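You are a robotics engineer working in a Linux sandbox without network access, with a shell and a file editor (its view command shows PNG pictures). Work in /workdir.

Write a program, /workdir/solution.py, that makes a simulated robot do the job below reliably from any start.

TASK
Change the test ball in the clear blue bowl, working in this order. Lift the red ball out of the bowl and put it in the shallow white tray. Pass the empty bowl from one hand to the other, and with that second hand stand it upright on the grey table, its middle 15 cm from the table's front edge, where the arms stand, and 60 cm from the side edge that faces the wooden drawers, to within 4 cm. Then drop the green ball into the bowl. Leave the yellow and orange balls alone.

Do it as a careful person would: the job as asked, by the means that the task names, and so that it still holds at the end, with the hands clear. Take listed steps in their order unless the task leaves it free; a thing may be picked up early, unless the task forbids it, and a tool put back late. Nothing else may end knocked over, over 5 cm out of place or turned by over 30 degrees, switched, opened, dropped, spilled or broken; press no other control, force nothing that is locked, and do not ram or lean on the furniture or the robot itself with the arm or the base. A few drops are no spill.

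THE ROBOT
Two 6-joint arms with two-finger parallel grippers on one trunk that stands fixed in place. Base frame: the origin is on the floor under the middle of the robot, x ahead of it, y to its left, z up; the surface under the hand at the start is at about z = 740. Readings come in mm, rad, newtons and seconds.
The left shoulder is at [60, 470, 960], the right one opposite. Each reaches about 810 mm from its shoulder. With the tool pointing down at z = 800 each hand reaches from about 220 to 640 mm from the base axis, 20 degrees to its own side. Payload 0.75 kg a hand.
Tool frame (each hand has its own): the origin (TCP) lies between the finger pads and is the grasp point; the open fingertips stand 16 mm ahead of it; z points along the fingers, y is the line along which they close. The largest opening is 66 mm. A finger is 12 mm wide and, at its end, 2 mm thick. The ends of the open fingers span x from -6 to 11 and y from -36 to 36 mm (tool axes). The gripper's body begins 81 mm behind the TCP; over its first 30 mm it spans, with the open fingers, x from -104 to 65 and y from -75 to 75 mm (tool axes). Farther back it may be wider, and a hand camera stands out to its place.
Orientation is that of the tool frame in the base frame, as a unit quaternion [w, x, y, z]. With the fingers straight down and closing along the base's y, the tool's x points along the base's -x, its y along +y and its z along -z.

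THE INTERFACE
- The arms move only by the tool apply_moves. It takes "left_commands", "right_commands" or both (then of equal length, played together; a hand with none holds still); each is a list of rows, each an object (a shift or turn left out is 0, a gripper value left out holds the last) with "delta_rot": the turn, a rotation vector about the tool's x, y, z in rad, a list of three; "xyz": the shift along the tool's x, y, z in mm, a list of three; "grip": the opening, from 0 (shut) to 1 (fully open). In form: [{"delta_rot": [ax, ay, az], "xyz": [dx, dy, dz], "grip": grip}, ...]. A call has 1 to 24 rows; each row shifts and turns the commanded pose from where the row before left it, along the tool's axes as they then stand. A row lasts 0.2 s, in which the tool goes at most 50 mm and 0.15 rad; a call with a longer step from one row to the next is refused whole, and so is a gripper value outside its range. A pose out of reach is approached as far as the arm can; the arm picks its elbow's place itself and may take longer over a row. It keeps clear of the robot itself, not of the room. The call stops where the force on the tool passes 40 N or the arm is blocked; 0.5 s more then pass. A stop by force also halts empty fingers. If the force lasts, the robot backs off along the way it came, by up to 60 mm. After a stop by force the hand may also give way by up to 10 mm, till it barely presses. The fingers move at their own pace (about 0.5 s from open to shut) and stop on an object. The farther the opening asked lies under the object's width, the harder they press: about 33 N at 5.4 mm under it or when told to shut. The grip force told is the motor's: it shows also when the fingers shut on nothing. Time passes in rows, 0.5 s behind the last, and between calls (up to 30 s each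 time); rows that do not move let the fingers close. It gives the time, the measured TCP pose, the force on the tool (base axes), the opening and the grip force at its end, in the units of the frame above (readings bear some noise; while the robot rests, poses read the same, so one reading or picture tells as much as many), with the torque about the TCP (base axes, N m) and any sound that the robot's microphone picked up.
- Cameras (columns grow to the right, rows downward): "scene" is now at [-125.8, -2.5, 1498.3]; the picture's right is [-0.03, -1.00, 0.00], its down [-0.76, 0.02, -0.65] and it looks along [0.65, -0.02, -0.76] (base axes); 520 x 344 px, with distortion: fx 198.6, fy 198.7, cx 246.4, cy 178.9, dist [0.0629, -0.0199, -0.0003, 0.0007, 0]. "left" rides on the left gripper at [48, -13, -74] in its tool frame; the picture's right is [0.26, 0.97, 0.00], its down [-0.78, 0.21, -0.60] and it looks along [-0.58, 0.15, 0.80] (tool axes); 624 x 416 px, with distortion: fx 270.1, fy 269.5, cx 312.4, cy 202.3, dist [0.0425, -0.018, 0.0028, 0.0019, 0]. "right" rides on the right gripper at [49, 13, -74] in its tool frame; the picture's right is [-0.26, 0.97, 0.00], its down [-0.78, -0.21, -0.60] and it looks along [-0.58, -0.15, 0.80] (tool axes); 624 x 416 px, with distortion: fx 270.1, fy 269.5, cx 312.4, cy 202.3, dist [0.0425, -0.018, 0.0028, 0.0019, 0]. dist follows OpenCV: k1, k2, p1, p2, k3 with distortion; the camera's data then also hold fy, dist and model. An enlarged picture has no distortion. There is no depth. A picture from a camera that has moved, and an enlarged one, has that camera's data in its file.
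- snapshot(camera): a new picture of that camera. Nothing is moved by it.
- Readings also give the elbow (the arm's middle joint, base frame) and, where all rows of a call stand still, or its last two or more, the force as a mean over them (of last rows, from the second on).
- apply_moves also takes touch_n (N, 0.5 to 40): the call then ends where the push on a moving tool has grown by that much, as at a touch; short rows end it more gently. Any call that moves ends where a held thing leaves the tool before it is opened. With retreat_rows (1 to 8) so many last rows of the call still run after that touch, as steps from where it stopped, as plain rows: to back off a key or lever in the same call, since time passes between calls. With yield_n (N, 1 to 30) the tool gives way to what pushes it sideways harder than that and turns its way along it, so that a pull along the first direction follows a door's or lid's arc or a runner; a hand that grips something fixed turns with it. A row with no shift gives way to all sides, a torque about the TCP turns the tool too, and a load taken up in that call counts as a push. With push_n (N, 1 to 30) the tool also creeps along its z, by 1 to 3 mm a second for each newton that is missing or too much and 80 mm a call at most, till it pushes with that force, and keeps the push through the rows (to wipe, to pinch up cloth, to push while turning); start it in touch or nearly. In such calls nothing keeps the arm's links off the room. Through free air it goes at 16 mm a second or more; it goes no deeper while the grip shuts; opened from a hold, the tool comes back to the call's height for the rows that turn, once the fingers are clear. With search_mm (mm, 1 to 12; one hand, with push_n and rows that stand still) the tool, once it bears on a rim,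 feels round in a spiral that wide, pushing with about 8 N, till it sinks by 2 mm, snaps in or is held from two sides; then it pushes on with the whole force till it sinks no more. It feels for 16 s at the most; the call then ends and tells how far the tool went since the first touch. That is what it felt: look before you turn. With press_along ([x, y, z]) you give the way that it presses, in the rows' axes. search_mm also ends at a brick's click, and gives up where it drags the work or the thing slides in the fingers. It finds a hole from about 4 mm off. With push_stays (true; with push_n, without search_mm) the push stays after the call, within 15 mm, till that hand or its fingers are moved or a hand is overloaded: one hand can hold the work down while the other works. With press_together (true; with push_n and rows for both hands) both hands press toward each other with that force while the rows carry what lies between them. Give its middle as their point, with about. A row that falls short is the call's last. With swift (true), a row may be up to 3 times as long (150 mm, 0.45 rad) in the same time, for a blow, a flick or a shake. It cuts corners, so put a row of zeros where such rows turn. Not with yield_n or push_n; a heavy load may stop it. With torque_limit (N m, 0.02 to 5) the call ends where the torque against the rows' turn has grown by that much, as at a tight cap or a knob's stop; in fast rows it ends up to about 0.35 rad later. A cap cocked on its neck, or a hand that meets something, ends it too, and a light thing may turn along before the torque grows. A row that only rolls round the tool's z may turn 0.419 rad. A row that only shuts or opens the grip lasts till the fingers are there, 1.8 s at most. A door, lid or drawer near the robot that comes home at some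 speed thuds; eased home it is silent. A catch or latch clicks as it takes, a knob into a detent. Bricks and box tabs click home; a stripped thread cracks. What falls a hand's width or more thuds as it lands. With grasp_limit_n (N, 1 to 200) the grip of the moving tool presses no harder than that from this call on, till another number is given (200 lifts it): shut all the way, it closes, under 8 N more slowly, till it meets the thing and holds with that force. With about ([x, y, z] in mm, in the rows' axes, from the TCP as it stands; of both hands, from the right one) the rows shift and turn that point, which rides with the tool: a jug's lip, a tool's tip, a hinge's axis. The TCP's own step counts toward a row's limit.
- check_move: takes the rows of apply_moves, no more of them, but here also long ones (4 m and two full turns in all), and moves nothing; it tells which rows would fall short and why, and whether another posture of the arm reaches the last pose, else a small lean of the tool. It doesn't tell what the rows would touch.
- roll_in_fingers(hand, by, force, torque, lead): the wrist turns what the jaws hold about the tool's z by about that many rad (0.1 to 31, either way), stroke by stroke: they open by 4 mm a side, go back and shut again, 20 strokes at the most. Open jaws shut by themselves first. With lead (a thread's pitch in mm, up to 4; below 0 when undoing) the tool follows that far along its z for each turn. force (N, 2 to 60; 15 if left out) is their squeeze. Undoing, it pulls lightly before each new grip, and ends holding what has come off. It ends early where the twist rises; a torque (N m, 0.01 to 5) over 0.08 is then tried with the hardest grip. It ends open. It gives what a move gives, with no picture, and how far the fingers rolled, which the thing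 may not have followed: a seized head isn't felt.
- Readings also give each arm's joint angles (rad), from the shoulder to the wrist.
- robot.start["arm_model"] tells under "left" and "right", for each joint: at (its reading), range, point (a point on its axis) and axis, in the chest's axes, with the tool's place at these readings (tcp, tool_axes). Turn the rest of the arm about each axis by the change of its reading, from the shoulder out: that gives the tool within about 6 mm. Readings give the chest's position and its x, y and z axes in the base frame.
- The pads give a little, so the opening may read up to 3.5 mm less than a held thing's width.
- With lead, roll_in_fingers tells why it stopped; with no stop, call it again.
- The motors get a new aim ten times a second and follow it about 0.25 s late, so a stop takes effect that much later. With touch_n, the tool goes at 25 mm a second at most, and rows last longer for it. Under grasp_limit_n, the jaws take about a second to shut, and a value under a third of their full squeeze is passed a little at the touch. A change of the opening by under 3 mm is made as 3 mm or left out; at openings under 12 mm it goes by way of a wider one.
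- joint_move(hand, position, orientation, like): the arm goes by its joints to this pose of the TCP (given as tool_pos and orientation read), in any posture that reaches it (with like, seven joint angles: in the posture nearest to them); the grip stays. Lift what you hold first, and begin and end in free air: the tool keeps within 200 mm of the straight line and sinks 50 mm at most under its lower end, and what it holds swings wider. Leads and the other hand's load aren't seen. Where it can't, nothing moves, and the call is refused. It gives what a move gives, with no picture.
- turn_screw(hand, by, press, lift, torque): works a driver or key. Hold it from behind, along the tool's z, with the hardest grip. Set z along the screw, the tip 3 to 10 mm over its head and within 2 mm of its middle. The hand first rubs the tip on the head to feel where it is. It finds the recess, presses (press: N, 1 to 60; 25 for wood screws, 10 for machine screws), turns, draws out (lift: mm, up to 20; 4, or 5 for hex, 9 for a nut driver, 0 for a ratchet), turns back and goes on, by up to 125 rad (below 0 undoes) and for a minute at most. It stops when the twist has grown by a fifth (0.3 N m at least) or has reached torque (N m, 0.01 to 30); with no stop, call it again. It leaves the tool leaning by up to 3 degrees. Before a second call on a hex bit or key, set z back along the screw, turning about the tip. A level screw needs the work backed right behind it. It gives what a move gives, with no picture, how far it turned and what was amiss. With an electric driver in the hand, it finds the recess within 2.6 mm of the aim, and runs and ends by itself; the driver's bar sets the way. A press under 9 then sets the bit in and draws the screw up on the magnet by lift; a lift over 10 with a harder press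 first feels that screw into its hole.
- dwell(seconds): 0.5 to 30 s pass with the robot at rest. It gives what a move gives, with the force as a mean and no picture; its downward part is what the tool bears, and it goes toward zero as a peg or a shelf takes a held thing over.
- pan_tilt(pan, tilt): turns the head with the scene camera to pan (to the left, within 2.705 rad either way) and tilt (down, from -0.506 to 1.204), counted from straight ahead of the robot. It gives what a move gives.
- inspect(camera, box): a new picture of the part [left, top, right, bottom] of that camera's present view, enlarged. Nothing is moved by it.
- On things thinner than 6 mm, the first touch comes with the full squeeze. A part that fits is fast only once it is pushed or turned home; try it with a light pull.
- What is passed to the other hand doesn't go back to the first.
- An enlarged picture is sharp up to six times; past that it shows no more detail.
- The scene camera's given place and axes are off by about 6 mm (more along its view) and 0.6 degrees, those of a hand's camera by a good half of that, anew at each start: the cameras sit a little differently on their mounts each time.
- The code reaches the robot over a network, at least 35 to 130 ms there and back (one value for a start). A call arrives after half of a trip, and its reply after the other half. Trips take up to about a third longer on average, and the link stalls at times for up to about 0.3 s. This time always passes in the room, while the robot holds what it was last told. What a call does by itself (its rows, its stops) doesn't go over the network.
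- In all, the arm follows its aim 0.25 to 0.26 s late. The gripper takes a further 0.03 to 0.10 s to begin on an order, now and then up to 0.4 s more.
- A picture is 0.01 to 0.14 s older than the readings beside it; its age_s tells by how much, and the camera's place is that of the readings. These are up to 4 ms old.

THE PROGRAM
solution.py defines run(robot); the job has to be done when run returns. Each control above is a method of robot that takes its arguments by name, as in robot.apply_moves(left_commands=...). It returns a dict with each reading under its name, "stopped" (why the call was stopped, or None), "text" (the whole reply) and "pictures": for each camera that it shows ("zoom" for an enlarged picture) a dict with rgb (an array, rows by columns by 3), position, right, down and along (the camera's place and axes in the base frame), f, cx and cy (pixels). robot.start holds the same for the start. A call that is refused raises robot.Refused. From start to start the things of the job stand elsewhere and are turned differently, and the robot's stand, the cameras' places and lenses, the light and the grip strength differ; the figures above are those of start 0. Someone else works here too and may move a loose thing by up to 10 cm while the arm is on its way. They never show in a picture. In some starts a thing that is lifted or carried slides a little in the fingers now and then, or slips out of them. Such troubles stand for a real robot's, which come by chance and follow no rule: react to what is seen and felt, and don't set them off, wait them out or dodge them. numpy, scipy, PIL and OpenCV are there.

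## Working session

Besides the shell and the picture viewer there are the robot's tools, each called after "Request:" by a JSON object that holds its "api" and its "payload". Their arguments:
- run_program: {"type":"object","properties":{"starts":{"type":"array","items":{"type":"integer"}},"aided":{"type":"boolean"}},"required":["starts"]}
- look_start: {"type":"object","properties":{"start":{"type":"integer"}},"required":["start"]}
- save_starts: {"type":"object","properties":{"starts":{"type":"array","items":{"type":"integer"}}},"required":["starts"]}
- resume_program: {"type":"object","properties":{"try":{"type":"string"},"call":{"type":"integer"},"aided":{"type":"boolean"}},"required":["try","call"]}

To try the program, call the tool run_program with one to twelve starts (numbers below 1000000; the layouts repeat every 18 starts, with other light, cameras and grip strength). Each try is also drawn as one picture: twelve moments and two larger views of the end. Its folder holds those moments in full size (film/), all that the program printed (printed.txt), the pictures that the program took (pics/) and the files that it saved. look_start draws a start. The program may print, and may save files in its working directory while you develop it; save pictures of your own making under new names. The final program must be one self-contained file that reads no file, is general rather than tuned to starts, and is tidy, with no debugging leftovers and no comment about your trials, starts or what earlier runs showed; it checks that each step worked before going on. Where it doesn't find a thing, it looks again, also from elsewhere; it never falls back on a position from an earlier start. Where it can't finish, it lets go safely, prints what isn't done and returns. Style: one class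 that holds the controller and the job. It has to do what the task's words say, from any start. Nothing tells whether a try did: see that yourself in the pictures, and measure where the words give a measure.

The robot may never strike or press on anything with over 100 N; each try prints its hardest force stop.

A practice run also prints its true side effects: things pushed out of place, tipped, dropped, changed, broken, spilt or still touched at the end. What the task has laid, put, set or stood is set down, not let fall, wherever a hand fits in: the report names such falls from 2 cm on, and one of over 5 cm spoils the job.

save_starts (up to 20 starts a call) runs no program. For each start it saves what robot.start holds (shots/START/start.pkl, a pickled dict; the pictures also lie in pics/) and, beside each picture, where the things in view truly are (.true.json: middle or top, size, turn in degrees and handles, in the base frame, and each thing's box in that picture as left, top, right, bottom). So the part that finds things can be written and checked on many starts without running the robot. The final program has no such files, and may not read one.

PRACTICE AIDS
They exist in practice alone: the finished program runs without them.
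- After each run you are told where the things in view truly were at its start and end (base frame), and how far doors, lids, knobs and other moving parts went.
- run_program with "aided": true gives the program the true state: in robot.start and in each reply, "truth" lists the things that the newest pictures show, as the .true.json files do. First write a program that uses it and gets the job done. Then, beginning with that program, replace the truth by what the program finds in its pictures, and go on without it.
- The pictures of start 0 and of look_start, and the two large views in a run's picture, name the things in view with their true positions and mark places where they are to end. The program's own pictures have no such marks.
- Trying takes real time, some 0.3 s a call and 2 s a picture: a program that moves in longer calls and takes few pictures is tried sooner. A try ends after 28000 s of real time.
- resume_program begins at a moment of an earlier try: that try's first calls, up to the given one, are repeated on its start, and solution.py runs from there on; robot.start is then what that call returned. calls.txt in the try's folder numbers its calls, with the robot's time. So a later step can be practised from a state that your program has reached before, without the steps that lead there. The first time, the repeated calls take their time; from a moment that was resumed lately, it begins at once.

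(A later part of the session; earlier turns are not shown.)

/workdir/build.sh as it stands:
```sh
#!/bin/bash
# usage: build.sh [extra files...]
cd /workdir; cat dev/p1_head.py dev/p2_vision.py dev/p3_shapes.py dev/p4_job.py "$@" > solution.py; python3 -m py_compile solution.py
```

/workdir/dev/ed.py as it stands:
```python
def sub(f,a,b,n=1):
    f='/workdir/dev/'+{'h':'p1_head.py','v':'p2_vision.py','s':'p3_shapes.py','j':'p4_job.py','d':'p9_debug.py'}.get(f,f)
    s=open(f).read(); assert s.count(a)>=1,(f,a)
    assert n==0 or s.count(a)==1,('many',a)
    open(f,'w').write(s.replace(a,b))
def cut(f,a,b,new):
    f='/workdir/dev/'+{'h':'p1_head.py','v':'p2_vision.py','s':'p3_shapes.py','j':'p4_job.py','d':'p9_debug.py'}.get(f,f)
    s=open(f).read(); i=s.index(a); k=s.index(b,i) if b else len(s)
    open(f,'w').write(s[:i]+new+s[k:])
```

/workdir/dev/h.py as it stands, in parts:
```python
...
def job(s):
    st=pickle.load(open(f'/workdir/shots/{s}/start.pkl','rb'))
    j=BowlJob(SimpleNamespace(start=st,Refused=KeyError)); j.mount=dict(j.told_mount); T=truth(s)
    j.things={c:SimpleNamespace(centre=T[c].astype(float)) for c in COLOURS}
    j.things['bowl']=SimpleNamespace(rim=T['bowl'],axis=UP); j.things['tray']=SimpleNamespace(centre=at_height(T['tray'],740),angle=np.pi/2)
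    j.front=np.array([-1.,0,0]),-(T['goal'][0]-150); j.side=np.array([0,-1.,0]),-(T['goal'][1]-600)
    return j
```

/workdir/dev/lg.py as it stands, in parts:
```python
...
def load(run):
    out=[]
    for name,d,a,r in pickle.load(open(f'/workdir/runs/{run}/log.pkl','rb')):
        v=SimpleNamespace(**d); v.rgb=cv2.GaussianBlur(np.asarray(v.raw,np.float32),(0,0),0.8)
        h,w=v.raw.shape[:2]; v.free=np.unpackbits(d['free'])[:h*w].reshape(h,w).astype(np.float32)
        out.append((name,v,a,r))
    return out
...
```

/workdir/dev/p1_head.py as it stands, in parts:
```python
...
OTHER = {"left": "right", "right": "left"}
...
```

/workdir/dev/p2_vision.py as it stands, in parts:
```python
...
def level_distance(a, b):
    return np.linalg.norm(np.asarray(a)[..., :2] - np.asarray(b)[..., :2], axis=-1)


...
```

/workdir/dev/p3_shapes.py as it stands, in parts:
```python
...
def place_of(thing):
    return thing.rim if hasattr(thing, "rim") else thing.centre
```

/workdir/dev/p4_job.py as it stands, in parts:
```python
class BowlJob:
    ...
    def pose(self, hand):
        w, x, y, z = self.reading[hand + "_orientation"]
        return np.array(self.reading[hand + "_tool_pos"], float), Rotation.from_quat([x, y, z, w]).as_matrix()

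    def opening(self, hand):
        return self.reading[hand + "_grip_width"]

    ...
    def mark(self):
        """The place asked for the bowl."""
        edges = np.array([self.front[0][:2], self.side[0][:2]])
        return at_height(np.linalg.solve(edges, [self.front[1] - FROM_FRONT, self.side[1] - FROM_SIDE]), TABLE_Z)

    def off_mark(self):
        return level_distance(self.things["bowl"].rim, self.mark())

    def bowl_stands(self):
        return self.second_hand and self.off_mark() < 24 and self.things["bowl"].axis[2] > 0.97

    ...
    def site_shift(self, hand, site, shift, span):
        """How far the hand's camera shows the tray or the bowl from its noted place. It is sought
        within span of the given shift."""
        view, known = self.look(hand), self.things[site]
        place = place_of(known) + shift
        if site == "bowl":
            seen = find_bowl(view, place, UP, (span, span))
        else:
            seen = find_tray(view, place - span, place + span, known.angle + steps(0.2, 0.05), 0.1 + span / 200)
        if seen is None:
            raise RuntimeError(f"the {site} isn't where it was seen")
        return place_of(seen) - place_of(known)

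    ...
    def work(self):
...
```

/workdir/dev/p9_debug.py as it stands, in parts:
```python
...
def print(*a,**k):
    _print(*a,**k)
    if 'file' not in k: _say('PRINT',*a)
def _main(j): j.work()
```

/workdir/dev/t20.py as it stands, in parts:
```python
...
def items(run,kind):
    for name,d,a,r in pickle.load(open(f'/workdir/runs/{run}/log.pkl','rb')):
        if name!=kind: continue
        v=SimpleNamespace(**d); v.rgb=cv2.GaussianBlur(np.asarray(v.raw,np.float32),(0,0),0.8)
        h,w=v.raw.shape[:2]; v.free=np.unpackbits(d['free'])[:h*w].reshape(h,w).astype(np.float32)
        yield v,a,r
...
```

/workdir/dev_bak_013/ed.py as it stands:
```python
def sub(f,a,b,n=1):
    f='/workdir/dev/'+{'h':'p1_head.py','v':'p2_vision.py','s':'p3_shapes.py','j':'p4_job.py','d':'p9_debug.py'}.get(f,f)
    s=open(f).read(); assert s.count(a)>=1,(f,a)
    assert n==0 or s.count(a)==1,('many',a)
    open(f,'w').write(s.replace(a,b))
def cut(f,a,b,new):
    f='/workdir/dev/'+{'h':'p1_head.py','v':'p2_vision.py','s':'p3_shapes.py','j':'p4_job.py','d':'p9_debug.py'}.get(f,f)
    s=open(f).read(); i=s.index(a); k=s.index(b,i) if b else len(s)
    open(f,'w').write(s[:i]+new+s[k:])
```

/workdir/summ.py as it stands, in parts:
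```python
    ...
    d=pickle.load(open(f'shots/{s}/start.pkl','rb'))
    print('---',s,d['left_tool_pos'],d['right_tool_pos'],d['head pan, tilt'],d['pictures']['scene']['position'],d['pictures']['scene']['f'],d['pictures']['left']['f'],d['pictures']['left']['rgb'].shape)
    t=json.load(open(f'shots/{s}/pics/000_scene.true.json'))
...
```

```bash
cd /workdir && cat > /tmp/e.py <<'EOF'
exec(open('dev/ed.py').read())
sub('j','''        if seen is None:
            raise RuntimeError(f"the {site} isn't where it was seen")''','''        if seen is None or level_distance(place_of(seen), place) > span:
            raise RuntimeError(f"the {site} isn't where it was seen")''')
sub('j','self.off_mark() < 24','self.off_mark() < 20')
EOF
python3 /tmp/e.py
python3 - <<'EOF'
import pickle
M={tuple(pickle.load(open(f'/workdir/shots/{s}/start.pkl','rb'))['left_tool_pos']):s for s in range(38)}
print(len(M))
open('/workdir/dev/p9_fault.py','w').write('_M='+repr(M)+'''
def _main(j):
    s=min(_M.items(),key=lambda kv:np.linalg.norm(np.array(kv[0])-j.robot.start['left_tool_pos']))[1]
    plan={0:('red',1,.5),1:('red',1,1),2:('bowl',2,.5),3:('bowl2',1,.5),4:('green',1,.5),5:('pass',2,1),6:('red',1,0),7:('green',1,1),8:('red',2,1),
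          13:('bowl',2,1),14:('bowl2',1,.7),15:('green',1,.3),16:('red',1,.7),17:('bowl',1,1)}.get(s%18)
    print('start',s,plan)
    if s%18 in(9,11,12):
        f=j.best_rim_grip
        def g(hand,bowl,pitch):
            c,a=f(hand,bowl,pitch)
            return (c+500*(hand=='left' and level_distance(bowl.rim,j.mark())<1 and not j.second_hand),a)
        j.best_rim_grip=g
    st={'n':0,'on':False,'done':False}
    play=j.play; put=j.put_ball
    def put_ball(*a): st['on']=True; put(*a); st['on']=False
    j.put_ball=put_ball
    def faulty(hand,rows):
        if plan and not st['done'] and 'xyz' in rows[0]:
            what=j.held[hand]; victim=hand
            if what=='bowl' and j.second_hand: what='bowl2' if hand==j.second_hand else None
            if what in('red','green') and not st['on']: what=None
            if not j.held[hand] and j.held[OTHER[hand]]=='bowl' and not j.second_hand: what='pass'; victim=OTHER[hand]
            if what==plan[0]:
                st['n']+=1
                if st['n']==plan[1]:
                    st['done']=True; k=int(len(rows)*plan[2])
                    g=(j.opening(victim)+(25 if j.held[victim]=='bowl' else 8))/66
                    if victim==hand:
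                        rows=rows[:k]+[dict(r,grip=g) for r in rows[k:k+2]]+[{'grip':g},{},{},{}]
                        play(hand,rows)
                    else: play(hand,rows); play(victim,[{'grip':g},{},{},{}])
                    play(victim,[{'grip':0},{}])
                    if victim!=hand: return
                    j.aim[hand]=j.pose(hand)
                    raise RuntimeError('injected slip')
        play(hand,rows)
    j.play=faulty
    j.work()
''')
EOF
./build.sh dev/p9_debug.py dev/p9_fault.py
```

```text
38
```

Request:
{"api": "run_program", "payload": {"starts": [0,1,2,3,4,5,6,7,8,9,11,12], "aided": true}}

```text
start 0: the program ran to its end; ended at 557 s after 380 calls; force stops 2, the hardest at 40 N; side effects: bowl tipped; ball tray was pushed out of place; ball tray is still touched; red ball is still touched; picture: runs/016_start0/film.png
truly, at the start (base frame, mm): ball middle [410.0, 7.0, 757.0], turned -90.0 degrees; ball tray middle [410.0, -153.0, 752.0], turned -90.0 degrees; bowl middle [410.0, 7.0, 778.0], turned -90.0 degrees; table front strip top [370.0, 118.0, 740.0], turned -90.0 degrees; ball middle [463.0, 238.0, 753.0], turned -52.0 degrees; ball middle [392.0, -193.0, 757.0], turned -90.0 degrees; ball middle [428.0, -193.0, 757.0], turned -90.0 degrees
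truly, at the end (base frame, mm): ball middle [389.0, -344.0, 1054.0], turned -127.0 degrees; ball tray middle [394.0, -307.0, 1034.0], turned -161.0 degrees; bowl middle [410.0, 21.0, 789.0], turned -77.0 degrees; table front strip top [370.0, 118.0, 740.0], turned -90.0 degrees; ball middle [463.0, 238.0, 753.0], turned -52.0 degrees; ball middle [357.0, -350.0, 1034.0], turned 165.0 degrees; ball middle [349.0, -326.0, 1035.0], turned 155.0 degrees
start 0 ('red', 1, 0.5)
Setback: injected slip
Setback: the tray isn't where it was seen
Setback: not found: tray
Setback: not found: tray
Setback: not found: tray
Setback: not found: tray
Setback: not found: tray
Setback: not found: tray
Setback: not found: tray
Setback: not found: tray
Setback: not found: tray
Setback: not found: tray
Setback: not found: tray
Setback: not found: tray
Setback: not found: tray
Setback: not found: tray
Setback: the right hand was stopped: stopped in row 2 (right hand): the force on the tool passed its limit at 40 N (the readings are from after the stop); the commanded pose is now the measured one
Setback: the right hand was stopped: stopped in row 2 (right hand): the force on the tool passed its limit at 40 N (the readings are from after the stop); the commanded pose is now the measured one
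Setback: not found: tray
Not done: put the red ball in the tray; pass the bowl to the other hand; stand the bowl on its mark; drop the green ball into the bowl

start 1: the program ran to its end; ended at 185 s after 142 calls; force stops 0; side effects: red ball was dropped, not set down; picture: runs/016_start1/film.png
truly, at the start (base frame, mm): ball middle [410.0, -148.0, 757.0], turned -90.0 degrees; ball tray middle [410.0, -308.0, 752.0], turned -90.0 degrees; bowl middle [410.0, -148.0, 778.0], turned -90.0 degrees; table front strip top [370.0, 118.0, 740.0], turned -90.0 degrees; ball middle [422.0, 15.0, 753.0], turned -9.0 degrees; ball middle [392.0, -348.0, 757.0], turned -90.0 degrees; ball middle [428.0, -348.0, 757.0], turned -90.0 degrees
truly, at the end (base frame, mm): ball middle [408.0, -283.0, 757.0], turned 108.0 degrees; ball tray middle [410.0, -308.0, 752.0], turned -90.0 degrees; bowl middle [379.0, 107.0, 778.0], turned -95.0 degrees; table front strip top [370.0, 118.0, 740.0], turned -90.0 degrees; ball middle [376.0, 105.0, 757.0], turned -24.0 degrees; ball middle [392.0, -348.0, 757.0], turned -90.0 degrees; ball middle [428.0, -348.0, 757.0], turned -90.0 degrees
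start 1 ('red', 1, 1)
Setback: injected slip
Done; the bowl stands 11 mm from its mark.

start 2: the program ran to its end; ended at 184 s after 138 calls; force stops 0; side effects: none; picture: runs/016_start2/film.png
truly, at the start (base frame, mm): ball middle [360.0, -57.0, 757.0], turned -90.0 degrees; ball tray middle [360.0, -217.0, 752.0], turned -90.0 degrees; bowl middle [360.0, -57.0, 778.0], turned -90.0 degrees; table front strip top [320.0, 218.0, 740.0], turned -90.0 degrees; ball middle [426.0, 124.0, 753.0], turned 87.0 degrees; ball middle [342.0, -257.0, 757.0], turned -90.0 degrees; ball middle [378.0, -257.0, 757.0], turned -90.0 degrees; plastic table sheet middle [675.0, 150.0, 741.0], its own corners [[459.0, 662.0, 740.0], [456.0, -380.0, 740.0], [904.0, -379.0, 740.0], [905.0, 487.0, 740.0]], 100% lying open
truly, at the end (base frame, mm): ball middle [361.0, -195.0, 757.0], turned 151.0 degrees; ball tray middle [360.0, -217.0, 752.0], turned -90.0 degrees; bowl middle [333.0, 201.0, 778.0], turned -103.0 degrees; table front strip top [320.0, 218.0, 740.0], turned -90.0 degrees; ball middle [336.0, 204.0, 757.0], turned 87.0 degrees; ball middle [378.0, -257.0, 757.0], turned -90.0 degrees; ball middle [342.0, -257.0, 757.0], turned -90.0 degrees
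start 2 ('bowl', 2, 0.5)
Setback: injected slip
Done; the bowl stands 6 mm from its mark.

start 3: the program ran to its end; ended at 194 s after 138 calls; force stops 0; side effects: none; picture: runs/016_start3/film.png
truly, at the start (base frame, mm): ball middle [460.0, -92.0, 757.0], turned -90.0 degrees; ball tray middle [460.0, -252.0, 752.0], turned -90.0 degrees; bowl middle [460.0, -92.0, 778.0], turned -90.0 degrees; table front strip top [420.0, 218.0, 740.0], turned -90.0 degrees; ball middle [433.0, 36.0, 753.0], turned 167.0 degrees; ball middle [442.0, -292.0, 757.0], turned -90.0 degrees; ball middle [478.0, -292.0, 757.0], turned -90.0 degrees
truly, at the end (base frame, mm): ball middle [449.0, -227.0, 757.0], turned 47.0 degrees; ball tray middle [460.0, -252.0, 752.0], turned -90.0 degrees; bowl middle [431.0, 209.0, 778.0], turned -84.0 degrees; table front strip top [420.0, 218.0, 740.0], turned -90.0 degrees; ball middle [432.0, 212.0, 757.0], turned -179.0 degrees; ball middle [442.0, -292.0, 757.0], turned -90.0 degrees; ball middle [478.0, -292.0, 757.0], turned -90.0 degrees
start 3 ('bowl2', 1, 0.5)
Setback: injected slip
Done; the bowl stands 0 mm from its mark.

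start 4: the program ran to its end; ended at 149 s after 117 calls; force stops 0; side effects: none; picture: runs/016_start4/film.png
truly, at the start (base frame, mm): ball middle [460.0, -1.0, 757.0], turned -90.0 degrees; ball tray middle [460.0, -161.0, 752.0], turned -90.0 degrees; bowl middle [460.0, -1.0, 778.0], turned -90.0 degrees; table front strip top [420.0, 118.0, 740.0], turned -90.0 degrees; ball middle [520.0, 109.0, 753.0], turned -90.0 degrees; ball middle [442.0, -201.0, 757.0], turned -90.0 degrees; ball middle [478.0, -201.0, 757.0], turned -90.0 degrees
truly, at the end (base frame, mm): ball middle [459.0, -145.0, 757.0], turned -60.0 degrees; ball tray middle [460.0, -161.0, 752.0], turned -90.0 degrees; bowl middle [422.0, 107.0, 778.0], turned -100.0 degrees; table front strip top [420.0, 118.0, 740.0], turned -90.0 degrees; ball middle [404.0, 98.0, 757.0], turned -111.0 degrees; ball middle [442.0, -201.0, 757.0], turned -90.0 degrees; ball middle [478.0, -201.0, 757.0], turned -90.0 degrees
start 4 ('green', 1, 0.5)
Setback: injected slip
Done; the bowl stands 10 mm from its mark.

start 5: the program ran to its end; ended at 218 s after 165 calls; force stops 0; side effects: none; picture: runs/016_start5/film.png
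truly, at the start (base frame, mm): ball middle [410.0, -106.0, 757.0], turned -90.0 degrees; ball tray middle [410.0, -266.0, 752.0], turned -90.0 degrees; bowl middle [410.0, -106.0, 778.0], turned -90.0 degrees; table front strip top [370.0, 168.0, 740.0], turned -90.0 degrees; ball middle [342.0, 0.0, 753.0], turned -147.0 degrees; ball middle [392.0, -306.0, 757.0], turned -90.0 degrees; ball middle [428.0, -306.0, 757.0], turned -90.0 degrees
truly, at the end (base frame, mm): ball middle [404.0, -244.0, 757.0], turned 134.0 degrees; ball tray middle [410.0, -266.0, 752.0], turned -90.0 degrees; bowl middle [380.0, 161.0, 778.0], turned 160.0 degrees; table front strip top [370.0, 168.0, 740.0], turned -90.0 degrees; ball middle [383.0, 162.0, 757.0], turned -132.0 degrees; ball middle [392.0, -306.0, 757.0], turned -90.0 degrees; ball middle [428.0, -306.0, 757.0], turned -90.0 degrees
start 5 ('pass', 2, 1)
Setback: the right hand doesn't hold the bowl (opening 0.0)
Done; the bowl stands 3 mm from its mark.

start 6: the program ran to its end; ended at 182 s after 138 calls; force stops 0; side effects: none; picture: runs/016_start6/film.png
truly, at the start (base frame, mm): ball middle [360.0, -143.0, 757.0], turned -90.0 degrees; ball tray middle [360.0, -303.0, 752.0], turned -90.0 degrees; bowl middle [360.0, -143.0, 778.0], turned -90.0 degrees; table front strip top [320.0, 168.0, 740.0], turned -90.0 degrees; ball middle [428.0, 8.0, 753.0], turned 24.0 degrees; ball middle [342.0, -343.0, 757.0], turned -90.0 degrees; ball middle [378.0, -343.0, 757.0], turned -90.0 degrees
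truly, at the end (base frame, mm): ball middle [356.0, -283.0, 757.0], turned 136.0 degrees; ball tray middle [360.0, -303.0, 752.0], turned -90.0 degrees; bowl middle [330.0, 165.0, 778.0], turned -99.0 degrees; table front strip top [320.0, 168.0, 740.0], turned -90.0 degrees; ball middle [329.0, 167.0, 757.0], turned 23.0 degrees; ball middle [378.0, -343.0, 757.0], turned -90.0 degrees; ball middle [342.0, -343.0, 757.0], turned -90.0 degrees
start 6 ('red', 1, 0)
Setback: injected slip
Done; the bowl stands 5 mm from its mark.

start 7: the program ran to its end; ended at 159 s after 126 calls; force stops 0; side effects: none; picture: runs/016_start7/film.png
truly, at the start (base frame, mm): ball middle [460.0, 90.0, 757.0], turned -90.0 degrees; ball tray middle [460.0, -70.0, 752.0], turned -90.0 degrees; bowl middle [460.0, 90.0, 778.0], turned -90.0 degrees; table front strip top [420.0, 218.0, 740.0], turned -90.0 degrees; ball middle [520.0, 200.0, 753.0], turned -90.0 degrees; ball middle [442.0, -110.0, 757.0], turned -90.0 degrees; ball middle [478.0, -110.0, 757.0], turned -90.0 degrees
truly, at the end (base frame, mm): ball middle [453.0, -40.0, 757.0], turned -163.0 degrees; ball tray middle [458.0, -67.0, 752.0], turned -90.0 degrees; bowl middle [433.0, 210.0, 778.0], turned -81.0 degrees; ball middle [432.0, 207.0, 757.0], turned -135.0 degrees; ball middle [440.0, -107.0, 757.0], turned -90.0 degrees; ball middle [476.0, -107.0, 757.0], turned -90.0 degrees
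start 7 ('green', 1, 1)
Setback: injected slip
Done; the bowl stands 1 mm from its mark.

start 8: the program ran to its end; ended at 291 s after 226 calls; force stops 0; side effects: none; picture: runs/016_start8/film.png
truly, at the start (base frame, mm): ball middle [410.0, 16.0, 757.0], turned -90.0 degrees; ball tray middle [410.0, -144.0, 752.0], turned -90.0 degrees; bowl middle [410.0, 16.0, 778.0], turned -90.0 degrees; table front strip top [370.0, 118.0, 740.0], turned -90.0 degrees; ball middle [486.0, 224.0, 753.0], turned -120.0 degrees; ball middle [392.0, -184.0, 757.0], turned -90.0 degrees; ball middle [428.0, -184.0, 757.0], turned -90.0 degrees
truly, at the end (base frame, mm): ball middle [402.0, -134.0, 757.0], turned -74.0 degrees; ball tray middle [410.0, -144.0, 752.0], turned -90.0 degrees; bowl middle [386.0, 113.0, 778.0], turned -100.0 degrees; table front strip top [370.0, 118.0, 740.0], turned -90.0 degrees; ball middle [386.0, 113.0, 757.0], turned -148.0 degrees; ball middle [392.0, -184.0, 757.0], turned -90.0 degrees; ball middle [428.0, -184.0, 757.0], turned -90.0 degrees
start 8 ('red', 2, 1)
Setback: injected slip
Setback: the bowl isn't where it was seen
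Done; the bowl stands 3 mm from its mark.

start 9: the program ran to its end; ended at 164 s after 123 calls; force stops 0; side effects: none; picture: runs/016_start9/film.png
truly, at the start (base frame, mm): ball middle [460.0, 76.0, 757.0], turned -90.0 degrees; ball tray middle [460.0, -84.0, 752.0], turned -90.0 degrees; bowl middle [460.0, 76.0, 778.0], turned -90.0 degrees; table front strip top [420.0, 118.0, 740.0], turned -90.0 degrees; ball middle [461.0, 256.0, 753.0], turned -141.0 degrees; ball middle [442.0, -124.0, 757.0], turned -90.0 degrees; ball middle [478.0, -124.0, 757.0], turned -90.0 degrees
truly, at the end (base frame, mm): ball middle [459.0, -64.0, 757.0], turned -166.0 degrees; ball tray middle [458.0, -82.0, 752.0], turned -90.0 degrees; bowl middle [437.0, 117.0, 778.0], turned -98.0 degrees; table front strip top [420.0, 118.0, 740.0], turned -90.0 degrees; ball middle [437.0, 114.0, 757.0], turned -156.0 degrees; ball middle [440.0, -122.0, 757.0], turned -90.0 degrees; ball middle [476.0, -122.0, 757.0], turned -90.0 degrees
start 9 None
Done; the bowl stands 6 mm from its mark.

start 11: the program ran to its end; ended at 156 s after 118 calls; force stops 0; side effects: none; picture: runs/016_start11/film.png
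truly, at the start (base frame, mm): ball middle [410.0, 144.0, 757.0], turned -90.0 degrees; ball tray middle [410.0, -16.0, 752.0], turned -90.0 degrees; bowl middle [410.0, 144.0, 778.0], turned -90.0 degrees; table front strip top [370.0, 168.0, 740.0], turned -90.0 degrees; ball middle [393.0, 287.0, 753.0], turned 20.0 degrees; ball middle [392.0, -56.0, 757.0], turned -90.0 degrees; ball middle [428.0, -56.0, 757.0], turned -90.0 degrees
truly, at the end (base frame, mm): ball middle [415.0, 9.0, 757.0], turned 27.0 degrees; ball tray middle [410.0, -15.0, 752.0], turned -90.0 degrees; bowl middle [385.0, 158.0, 778.0], turned -87.0 degrees; table front strip top [370.0, 168.0, 740.0], turned -90.0 degrees; ball middle [390.0, 160.0, 757.0], turned 34.0 degrees; ball middle [392.0, -55.0, 757.0], turned -90.0 degrees; ball middle [428.0, -55.0, 757.0], turned -90.0 degrees
start 11 None
Done; the bowl stands 3 mm from its mark.

start 12: the program ran to its end; ended at 582 s after 459 calls; force stops 0; side effects: none; picture: runs/016_start12/film.png
truly, at the start (base frame, mm): ball middle [460.0, 109.0, 757.0], turned -90.0 degrees; ball tray middle [460.0, -51.0, 752.0], turned -90.0 degrees; bowl middle [460.0, 109.0, 778.0], turned -90.0 degrees; table front strip top [420.0, 168.0, 740.0], turned -90.0 degrees; ball middle [447.0, 291.0, 753.0], turned -52.0 degrees; ball middle [442.0, -91.0, 757.0], turned -90.0 degrees; ball middle [478.0, -91.0, 757.0], turned -90.0 degrees
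truly, at the end (base frame, mm): ball middle [462.0, -28.0, 757.0], turned 27.0 degrees; ball tray middle [460.0, -51.0, 752.0], turned -90.0 degrees; bowl middle [438.0, 161.0, 778.0], turned 79.0 degrees; table front strip top [420.0, 168.0, 740.0], turned -90.0 degrees; ball middle [440.0, 162.0, 757.0], turned -82.0 degrees; ball middle [442.0, -91.0, 757.0], turned -90.0 degrees; ball middle [478.0, -91.0, 757.0], turned -90.0 degrees
start 12 None
Setback: the right hand didn't get round the bowl's rim
Setback: the right hand doesn't see the bowl where it was
Setback: the right hand doesn't see the bowl where it was
Setback: the right hand didn't get round the bowl's rim
Setback: the right hand doesn't see the bowl where it was
Setback: the right hand doesn't see the bowl where it was
Setback: the right hand doesn't see the bowl where it was
Done; the bowl stands 3 mm from its mark.
```

```bash
cd /workdir && awk '/injected/{on=1} on{print} /not found/{exit}' runs/016_start0/debug.txt | cut -c1-250 | head -70
```

```text
[  40.2 #30] PRINT Setback: injected slip
[  40.2 #30] free_hands []
[  40.2 #30] release [left 42.00]
[  40.2 #31]       move left 5 pos [ 389.9  339.3 1045.4] lag [-0.1 -0.7 -4.6] F [ 4.1 -1.7 -3.5] w 41.9  
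[  41.8 #31] release [right 42.00]
[  41.8 #32]       move right 5 pos [421.9 -97.4 900. ] lag [-0.4 -0.5  0.4] F [ 9.6 10.7 -3.1] w 41.9  
[  43.5 #33]       move right 3 pos [419.2 -99.7 910.3] lag [-3.1 -2.8 -3.7] F [-2.5 -1.3 -8.7] w 41.9  
[  44.7 #34]       move right 2 pos [420.  -99.3 913.1] lag [-2.4 -2.3 -2.9] F [-1.9 -0.5 -8.3] w 41.9  
[  45.6 #35]       move right 11 pos [ 388.4 -342.2 1053.6] lag [-1.6 -2.2  3.6] F [15.   6.3  3.2] w 41.9  
[  48.4 #35] survey []
[  48.4 #36]     find_bowl  -> <rim=[417.3  13.1 813.7] axis=[-0.4  0.1 57.3] cover=0.99 score=0.54> 0.6s 
[  48.4 #36]     find_tray  -> <centre=[ 418. -148.  740.] angle=90.01 score=0.90> 0.3s 
[  48.4 #37]     find_bowl  -> <rim=[421.6  12.8 808.4] axis=[-0.6 -0.1 57.3] cover=0.88 score=0.76> 0.7s 
[  48.4 #37]     find_tray  -> None 0.4s 
[  48.4 #38]     find_bowl  -> <rim=[418.1  12.4 813.2] axis=[-0.3 -0.2 57.3] cover=1.00 score=0.88> 0.1s 
[  48.4 #38]    things {'bowl': '<rim=[415.8  12.4 816. ] axis=[-0.3 -0.2 57.3] cover=1.00 score=0.88>', 'tray': '<centre=[ 418. -148.  740.] angle=90.01 score=0.90>', 'red': '<centre=[ 448.2 -164.   757. ] score=1.00>', 'orange': '<centre=[ 401.5 -1
[  48.4 #38] ball_grip [left [ 448.2 -164.   757. ] red] => [inf None] 0.1s
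[  48.4 #38] ball_grip [right [ 448.2 -164.   757. ] red] => [17.92 R(x[-0.01 -1.    0.  ] z[ 0.13 -0.   -0.99])] 0.5s
[  48.4 #38] shift_ball [red tray]
[  48.4 #38] ball_grip [left [ 414. -124.  757.] red] => [32.23 R(x[-0.69  0.4  -0.61] z[ 0.53 -0.3  -0.8 ])] 0.2s
[  48.4 #38] ball_grip [right [ 414. -124.  757.] red] => [1.35 R(x[ 0.69 -0.71 -0.15] z[-0.1   0.11 -0.99])] 0.2s
[  48.4 #38] ball_grip [left [ 448.2 -164.   757. ] red] => [inf None] 0.1s
[  48.4 #38] ball_grip [right [ 448.2 -164.   757. ] red] => [17.92 R(x[-0.01 -1.    0.  ] z[ 0.13 -0.   -0.99])] 0.5s
[  48.4 #38] pick_ball [right red R(x[-0.01 -1.    0.  ] z[ 0.13 -0.   -0.99])]
[  48.4 #39]       move right 2 pos [ 387.7 -342.8 1053.2] lag [-2.3 -2.8  3.2] F [11.6  4.9  2.4] w 41.9  
[  53.4 #40]       move right 12 pos [ 431.3 -164.1  896. ] lag [-0.8 -3.8 15.6] F [-11.5 -12.1   0.2] w 41.9  
[  56.3 #41]     find_balls [red] -> [<centre=[ 439.3 -163.4  756.1] score=1.00>] 0.0s tool [ 431.6 -164.8  896.1]
[  56.3 #42]       move right 9 pos [ 432.8 -152.6  824. ] lag [ 1.7  4.  19.8] F [0.1 0.4 5.7] w 41.9  
[  58.8 #43]     find_balls [red] -> [<centre=[ 438.2 -166.4  757.7] score=1.00>] 0.0s tool [ 433.2 -153.2  824.2]
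[  58.8 #44]       move right 5 pos [ 433.2 -163.5  789.9] lag [ 2.2  3.9 18.9] F [-2.  -0.2  4.6] w 41.9  
[  60.4 #45]     find_balls [red] -> [<centre=[ 438.  -167.8  758.4] score=1.00>] 0.0s tool [ 433.6 -164.2  789.9]
[  60.4 #46]       move right 4 pos [ 433.7 -165.   765.3] lag [-0.4  2.8 16.4] F [-10.   -8.2   5.2] w 41.9  
[  61.9 #47]     find_balls [red] -> [<centre=[ 437.8 -168.8  758.6] score=0.90>] 0.0s tool [ 434.3 -165.7  765.7]
[  61.9 #47] grasp [right red]
[  61.9 #48]       move right 2 pos [ 435.7 -164.7  765.7] lag [ 1.6  3.1 16.8] F [-8.9 -6.2  3.8] w 25.3  
[  61.9 #48]    TRUTH [('ball', [437.0, -170.0, 758.0], 47), ('ball t', [406.0, -153.0, 752.0], 0), ('ball', [427.0, -198.0, 757.0], 23), ('ball', [392.0, -193.0, 757.0], 13)]
[  67.7 #49]       move right 4 pos [ 430.2 -169.8  776.6] lag [-3.9 -2.  -3.1] F [  2.6   3.2 -10.2] w 25.0  
[  67.7 #49]    TRUTH [('ball', [431.0, -175.0, 769.0], 46), ('ball t', [401.0, -158.0, 760.0], 4), ('ball', [422.0, -203.0, 766.0], 21), ('ball', [386.0, -198.0, 764.0], 9)]
[  69.0 #50]       move right 9 pos [ 418.  -174.9  865.1] lag [-2.9 -5.  -3.6] F [  0.   -1.1 -10.1] w 25.0  
[  69.0 #50]    TRUTH [('ball', [419.0, -180.0, 858.0], 45), ('ball t', [389.0, -164.0, 849.0], 4), ('ball', [409.0, -209.0, 856.0], 20), ('ball', [374.0, -203.0, 853.0], 9)]
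[  71.4 #50] put_ball [right tray R(x[ 0.69 -0.71 -0.15] z[-0.1   0.11 -0.99]) [ 414. -124.  757.]]
[  71.4 #51]       move right 11 pos [ 426.6 -142.7  943.9] lag [-3.  -2.6 14.8] F [-16.5 -11.5  -4.5] w 25.0  
[  71.4 #51]    TRUTH [('ball', [428.0, -148.0, 937.0], 55), ('ball t', [393.0, -157.0, 934.0], 10), ('ball', [444.0, -176.0, 930.0], 50), ('ball', [420.0, -199.0, 931.0], 58)]
[  74.3 #52]     find_tray  -> None 0.0s tool [ 427.9 -143.3  944.3]
[  74.3 #52] PRINT Setback: the tray isn't where it was seen
[  74.3 #52] free_hands []
[  74.3 #52] release [left 42.00]
[  74.3 #53]       move left 5 pos [ 389.3  339.4 1047.8] lag [-0.7 -0.6 -2.2] F [ 2.9 -1.5 -1.2] w 41.9  
[  74.3 #53]    TRUTH [('ball t', [394.0, -157.0, 934.0], 10)]
[  76.0 #54]       move right 19 pos [ 388.3 -342.5 1052.8] lag [-1.7 -2.5  2.8] F [15.6  6.6  3.6] w 25.0  
[  76.0 #54]    TRUTH [('ball', [386.0, -345.0, 1047.0], 46), ('ball t', [391.0, -310.0, 1041.0], 3), ('ball', [356.0, -354.0, 1044.0], 58), ('ball', [347.0, -329.0, 1046.0], 89)]
[  80.3 #54] survey []
[  80.3 #55]     find_bowl  -> <rim=[418.1  13.  812.8] axis=[-0.4  0.1 57.3] cover=0.96 score=0.53> 0.7s 
[  80.3 #55]     find_tray  -> None 0.3s 
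[  80.3 #56]    TRUTH [('ball', [386.0, -345.0, 1046.0], 46), ('ball', [346.0, -330.0, 1046.0], 89)]
[  80.3 #56]     find_bowl  -> <rim=[421.4  12.7 808.7] axis=[-0.6 -0.2 57.3] cover=0.88 score=0.77> 0.6s 
[  80.3 #56]     find_tray  -> None 0.4s 
[  80.3 #57]    TRUTH [('ball', [355.0, -354.0, 1044.0], 58), ('ball', [346.0, -330.0, 1045.0], 89)]
[  80.3 #57]     find_bowl  -> None 0.7s 
[  80.3 #57]     find_tray  -> None 0.3s 
[  80.3 #58]       move left 2 pos [ 388.9  339.3 1048.2] lag [-1.1 -0.7 -1.8] F [-2.6  0.  -4.8] w 65.9  
[  80.3 #58]    TRUTH [('ball t', [391.0, -311.0, 1041.0], 3), ('ball', [355.0, -355.0, 1044.0], 58)]
[  84.8 #59]       move left 9 pos [387.2 137.5 979.7] lag [-0.7  2.1  3.7] F [-14.9  15.6  -6.3] w 65.9  
[  84.8 #59]    TRUTH [('ball', [385.0, -345.0, 1046.0], 46), ('ball t', [390.0, -311.0, 1041.0], 3), ('ball', [345.0, -330.0, 1046.0], 89)]
[  87.2 #60]     find_bowl  -> <rim=[390.   11.  813.4] axis=[ 1.3 -1.3 57.3] cover=0.86 score=0.60> 0.3s tool [387.4 136.6 979.7]
[  87.2 #60]     find_tray  -> None 0.2s tool [387.4 136.6 979.7]
[  87.2 #60]     find_balls [red] -> [] 0.0s tool [387.4 136.6 979.7]
[  87.2 #60]     find_balls [orange] -> [] 0.0s tool [387.4 136.6 979.7]
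[  87.2 #60]     find_balls [yellow] -> [] 0.0s tool [387.4 136.6 979.7]
[  87.2 #60]     find_balls [green] -> [<centre=[476.2 234.5 748.6] score=1.00>] 0.0s tool [387.4 136.6 979.7]
```

View /workdir/runs/016_start0/film.png

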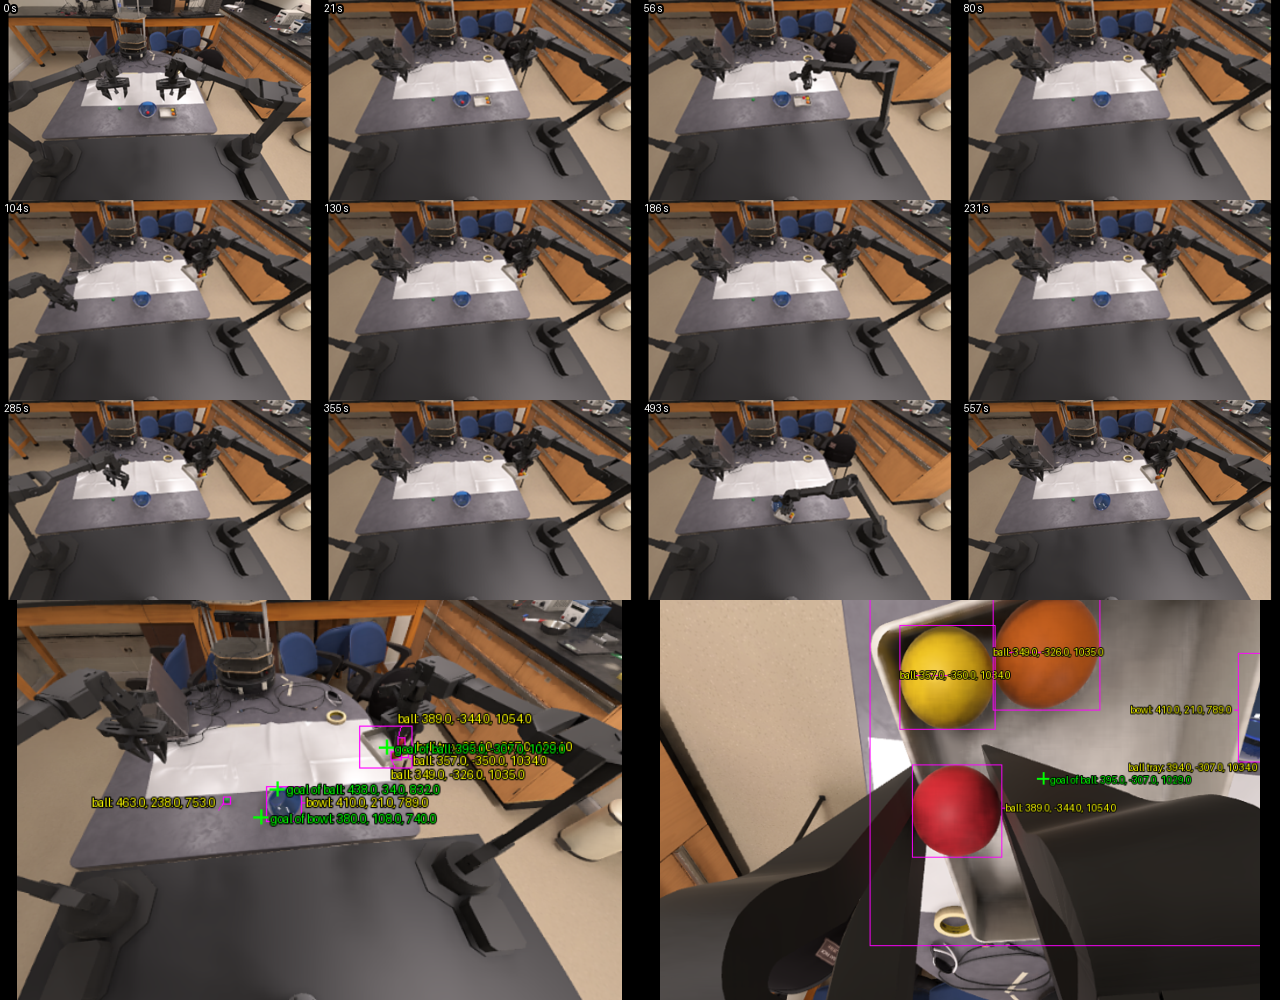

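```bash
cd /workdir && awk '/injected/{on=1} on{print} /plan_pass/{exit}' runs/016_start1/debug.txt | grep -v "find_bowl\|things" | cut -c1-190 | head -70; for d in runs/01[3-6]*; do grep -A1 "grasp \[.* \(red\|green\)" $d/debug.txt | grep move | sed 's/.* w \([0-9.]*\).*/\1/'; done | sort -n | uniq -c | tr '\n' ' '
```

```text
[  42.5 #29] PRINT Setback: injected slip
[  42.5 #29] free_hands []
[  42.5 #29] release [left 42.00]
[  42.5 #30]       move left 5 pos [ 390.3  340.9 1047. ] lag [ 0.3  0.9 -3. ] F [ 6.5 -2.3  2.2] w 42.5  
[  44.1 #30] release [right 42.00]
[  44.1 #31]       move right 5 pos [ 435.1 -287.6  921.5] lag [ 0.1 -0.3  0.5] F [13.2  6.6 -0.4] w 41.8  
[  45.9 #32]       move right 6 pos [ 387.3 -342.3 1047.7] lag [-2.7 -2.3 -2.3] F [ 0.4  0.7 -9.1] w 41.8  
[  47.6 #32] survey []
[  47.6 #33]     find_tray  -> <centre=[ 432. -310.  740.] angle=90.01 score=0.89> 0.4s 
[  47.6 #34]     find_tray  -> None 0.3s 
[  47.6 #35] ball_grip [left [ 460.3 -295.   757. ] red] => [inf None] 0.1s
[  47.6 #35] ball_grip [right [ 460.3 -295.   757. ] red] => [8.58 R(x[-0.96  0.   -0.3 ] z[ 0.3   0.   -0.96])] 0.4s
[  47.6 #35] shift_ball [red tray]
[  47.6 #35] ball_grip [left [ 432. -290.  757.] red] => [inf None] 0.1s
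[  47.6 #35] ball_grip [right [ 432. -290.  757.] red] => [0.60 R(x[-0.71  0.7   0.  ] z[ 0.  0. -1.])] 0.2s
[  47.6 #35] ball_grip [left [ 460.3 -295.   757. ] red] => [inf None] 0.1s
[  47.6 #35] ball_grip [right [ 460.3 -295.   757. ] red] => [8.58 R(x[-0.96  0.   -0.3 ] z[ 0.3   0.   -0.96])] 0.4s
[  47.6 #35] pick_ball [right red R(x[-0.96  0.   -0.3 ] z[ 0.3   0.   -0.96])]
[  47.6 #36]       move right 2 pos [ 387.7 -342.4 1049.6] lag [-2.3 -2.4 -0.4] F [ 2.8  1.5 -4.1] w 41.8  
[  52.5 #37]       move right 8 pos [ 430.1 -294.   889.6] lag [ 2.9  1.  13.6] F [ 2.  -0.3  7.1] w 41.8  
[  54.6 #38]     find_balls [red] -> [<centre=[ 431.8 -286.5  755.9] score=0.65>] 0.0s tool [ 429.8 -294.2  889.1]
[  54.6 #39]       move right 11 pos [ 413.1 -287.5  815.2] lag [ 1.2  0.8 11.2] F [-9.9 -5.7  5.5] w 41.8  
[  57.5 #40]     find_balls [red] -> [<centre=[ 431.6 -292.9  756.6] score=1.00>] 0.0s tool [ 412.8 -287.5  814.9]
[  57.5 #41]       move right 5 pos [ 424.5 -292.1  790. ] lag [ 0.7  1.9 12.3] F [-9.9 -4.5  5.8] w 41.8  
[  59.2 #42]     find_balls [red] -> [<centre=[ 432.  -294.2  757.5] score=1.00>] 0.0s tool [ 424.3 -292.2  790. ]
[  59.2 #43]       move right 5 pos [ 433.8 -295.   766.2] lag [ 1.6  1.1 11.8] F [-8.6 -5.2  6. ] w 41.8  
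[  60.8 #44]     find_balls [red] -> [<centre=[ 432.6 -295.   757.4] score=1.00>] 0.0s tool [ 433.8 -295.   765.9]
[  60.8 #44] grasp [right red]
[  60.8 #45]       move right 2 pos [ 435.  -295.3  765.8] lag [ 2.8  0.8 11.4] F [-8.4 -5.3  5.3] w 22.6  
[  60.8 #45]    TRUTH [('ball', [437.0, -293.0, 757.0], 6)]
[  62.1 #46]       move right 4 pos [ 430.2 -296.9  778.6] lag [-2.  -0.8 -1.2] F [-0.7 -1.9 -9.8] w 22.6  
[  62.1 #46]    TRUTH [('ball', [432.0, -295.0, 770.0], 6), ('ball', [428.0, -348.0, 757.0], 1), ('ball', [392.0, -348.0, 757.0], 1)]
[  63.5 #47]       move right 9 pos [ 406.  -296.5  866.9] lag [2.2 0.2 1.7] F [10.7  5.3 -7.3] w 22.6  
[  63.5 #47]    TRUTH [('ball', [408.0, -296.0, 858.0], 6)]
[  65.8 #47] put_ball [right tray R(x[-0.71  0.7   0.  ] z[ 0.  0. -1.]) [ 432. -290.  757.]]
[  65.8 #48]       move right 12 pos [ 433.5 -293.   940.6] lag [-1.  -0.5 10.1] F [-14.   -5.6  -3.3] w 22.6  
[  65.8 #48]    TRUTH [('ball', [434.0, -293.0, 932.0], 12)]
[  68.8 #49]    TRUTH [('ball', [433.0, -293.0, 932.0], 12)]
[  68.8 #49]     find_tray  -> <centre=[ 406. -294.  740.] angle=87.14 score=0.60> 0.0s tool [ 433.5 -292.9  940.4]
[  68.8 #50]       move right 11 pos [ 414.8 -275.4  840. ] lag [ 5.3  0.5 14.6] F [3.6 0.7 6.3] w 22.6  
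[  68.8 #50]    TRUTH [('ball', [414.0, -275.0, 831.0], 14)]
[  71.7 #51]     find_tray  -> <centre=[ 408. -302.  740.] angle=84.28 score=0.40> 0.0s tool [ 414.9 -275.4  839.4]
[  71.7 #52]     find_balls [red] -> [<centre=[ 412.4 -273.2  830.6] score=0.42>] 0.0s tool [ 414.8 -275.4  839.4]
[  71.7 #52] ball_in_hand  => [ 3.3 -0.1  8.8] 0.0s
[  71.7 #53]       move right 6 pos [ 411.1 -282.8  780.3] lag [ 6.   1.9 13.1] F [-0.3  0.7  5.2] w 22.6  
[  71.7 #53]    TRUTH [('ball', [410.0, -281.0, 771.0], 14)]
[  73.7 #53] lower [right 14.49]
[  73.7 #54]       move right 2 pos [ 411.5 -282.9  776.4] lag [ 6.4  1.8 13.2] F [1.4 1.1 5.1] w 22.6  
[  73.7 #54]    TRUTH [('ball', [410.0, -281.0, 768.0], 14)]
[  74.7 #55]       move right 2 pos [ 411.1 -283.3  771.9] lag [ 6.   1.4 12.7] F [-4.3 -1.7  5.7] w 22.6  
[  74.7 #55]    TRUTH [('ball', [410.0, -282.0, 763.0], 15)]
[  75.7 #56]       move right 2 pos [ 410.9 -283.1  768.4] lag [ 5.8  1.6 13.2] F [-3.8 -1.8  5.6] w 22.6  
[  75.7 #56]    TRUTH [('ball', [410.0, -282.0, 760.0], 15)]
[  76.6 #57]       move right 2 pos [ 410.9 -283.   764.7] lag [ 5.8  1.7 13.5] F [-3.9 -1.8  7.4] w 22.6  
[  76.6 #57]    TRUTH [('ball', [410.0, -282.0, 756.0], 15)]
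[  77.6 #57] release [right 38.00]
[  77.6 #58]       move right 5 pos [ 411.3 -283.3  763.4] lag [ 6.2  1.4 12.2] F [-7.7 -5.6  4.5] w 37.7  
[  77.6 #58]    TRUTH [('ball', [410.0, -282.0, 757.0], 15)]
[  79.2 #59]       move right 4 pos [ 404.6 -286.1  774.9] lag [-0.5 -1.4 -2.5] F [ 0.5 -0.3 -9. ] w 37.7  
[  79.2 #59]    TRUTH [('ball', [408.0, -283.0, 757.0], 14)]
[  80.6 #60]       move right 8 pos [ 404.1 -286.5  854.6] lag [-1.6 -2.  -2.8] F [-1.  -0.8 -9.8] w 37.7  
[  82.8 #60] survey []
[  82.8 #61]       move right 11 pos [ 388.3 -340.1 1048.5] lag [-1.7 -0.1 -1.5] F [ 0.4  1.8 -8.8] w 37.7  
[  85.5 #62]     find_tray  -> <centre=[ 432. -310.  740.] angle=90.01 score=0.95> 0.4s 
[  85.5 #63]     find_tray  -> None 0.4s 
[  85.5 #64] plan_pass [] => [right 0.27 -0.27 [345.   0. 740.] -1.57] 0.2s
     25 22.4       4 22.5      22 22.6       8 22.7      20 22.8       3 22.9       3 23.0       7 23.1       4 23.2       1 25.3       1 26.1 
```

```bash
cd /workdir && awk '/put_ball/{on=1} on{print} /plan_pass/{exit}' runs/016_start8/debug.txt | grep  "TRUTH\|PRINT\|_ball \|release\|grasp\|ball_grip" | cut -c1-190 | head -50; awk '/put_ball/{on=1} on{print} /injected/{exit}' runs/016_start1/debug.txt | cut -c1-190
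```

```text
[  37.9 #30] put_ball [right tray R(x[-0.7   0.7   0.15] z[-0.11  0.11 -0.99]) [ 402. -110.  757.]]
[  37.9 #31]    TRUTH [('ball', [421.0, -121.0, 906.0], 20)]
[  41.2 #33]    TRUTH [('ball', [409.0, -135.0, 757.0], 19)]
[  45.5 #34] PRINT Setback: injected slip
[  45.5 #34] release [left 42.00]
[  47.3 #35] release [right 42.00]
[  56.0 #43] ball_grip [left [ 408.4 -124.4  757. ] red] => [34.51 R(x[-0.01  0.9  -0.43] z[ 0.26 -0.42 -0.87])] 0.2s
[  56.0 #43] ball_grip [right [ 408.4 -124.4  757. ] red] => [0.24 R(x[-0.71 -0.7   0.  ] z[ 0.  0. -1.])] 0.1s
[  56.0 #43] shift_ball [red tray]
[  56.0 #43] ball_grip [left [ 402. -110.  757.] red] => [29.99 R(x[-0.69  0.4  -0.61] z[ 0.53 -0.3  -0.8 ])] 0.2s
[  56.0 #43] ball_grip [right [ 402. -110.  757.] red] => [1.31 R(x[ 0.69 -0.71 -0.15] z[-0.1   0.11 -0.99])] 0.2s
[  56.0 #43] ball_grip [left [ 408.4 -124.4  757. ] red] => [34.51 R(x[-0.01  0.9  -0.43] z[ 0.26 -0.42 -0.87])] 0.2s
[  56.0 #43] ball_grip [right [ 408.4 -124.4  757. ] red] => [0.24 R(x[-0.71 -0.7   0.  ] z[ 0.  0. -1.])] 0.1s
[  56.0 #43] pick_ball [right red R(x[-0.71 -0.7   0.  ] z[ 0.  0. -1.])]
[  70.7 #54] grasp [right red]
[  70.7 #55]    TRUTH [('ball', [410.0, -135.0, 757.0], 19)]
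[  71.9 #56]    TRUTH [('ball', [404.0, -140.0, 757.0], 20)]
[  73.1 #57]    TRUTH [('ball', [404.0, -140.0, 762.0], 20)]
[  74.1 #58]    TRUTH [('ball', [406.0, -138.0, 853.0], 20)]
[  76.5 #58] put_ball [right tray R(x[ 0.69 -0.71 -0.15] z[-0.1   0.11 -0.99]) [ 402. -110.  757.]]
[  76.5 #59]    TRUTH [('ball', [414.0, -122.0, 908.0], 18)]
[  80.5 #61]    TRUTH [('ball', [413.0, -131.0, 850.0], 14)]
[  82.8 #62]    TRUTH [('ball', [413.0, -132.0, 850.0], 14)]
[  82.8 #64]    TRUTH [('ball', [406.0, -131.0, 774.0], 16)]
[  85.1 #65]    TRUTH [('ball', [406.0, -131.0, 770.0], 16)]
[  86.1 #66]    TRUTH [('ball', [407.0, -130.0, 766.0], 16)]
[  87.1 #67]    TRUTH [('ball', [407.0, -130.0, 762.0], 16)]
[  88.0 #68]    TRUTH [('ball', [406.0, -131.0, 758.0], 16)]
[  89.0 #68] release [right 38.00]
[  89.0 #69]    TRUTH [('ball', [406.0, -131.0, 757.0], 16)]
[  91.6 #70]    TRUTH [('ball', [402.0, -134.0, 757.0], 7)]
[  35.9 #27] put_ball [right tray R(x[-0.71 -0.7   0.  ] z[ 0.  0. -1.]) [ 432. -290.  757.]]
[  35.9 #28]       move right 23 pos [ 435.  -287.   920.9] lag [ 0.5  0.5 -9.6] F [ 9.   5.3 -3.9] w 30.7  ['heard: thud']
[  35.9 #28]    TRUTH [('ball', [436.0, -292.0, 757.0], 6)]
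[  41.3 #29]       move right 2 pos [ 435.  -287.3  921. ] lag [ 0.5  0.2 -9.5] F [11.4  4.6 -1.7] w 0.0  
[  42.5 #29] PRINT Setback: injected slip
```

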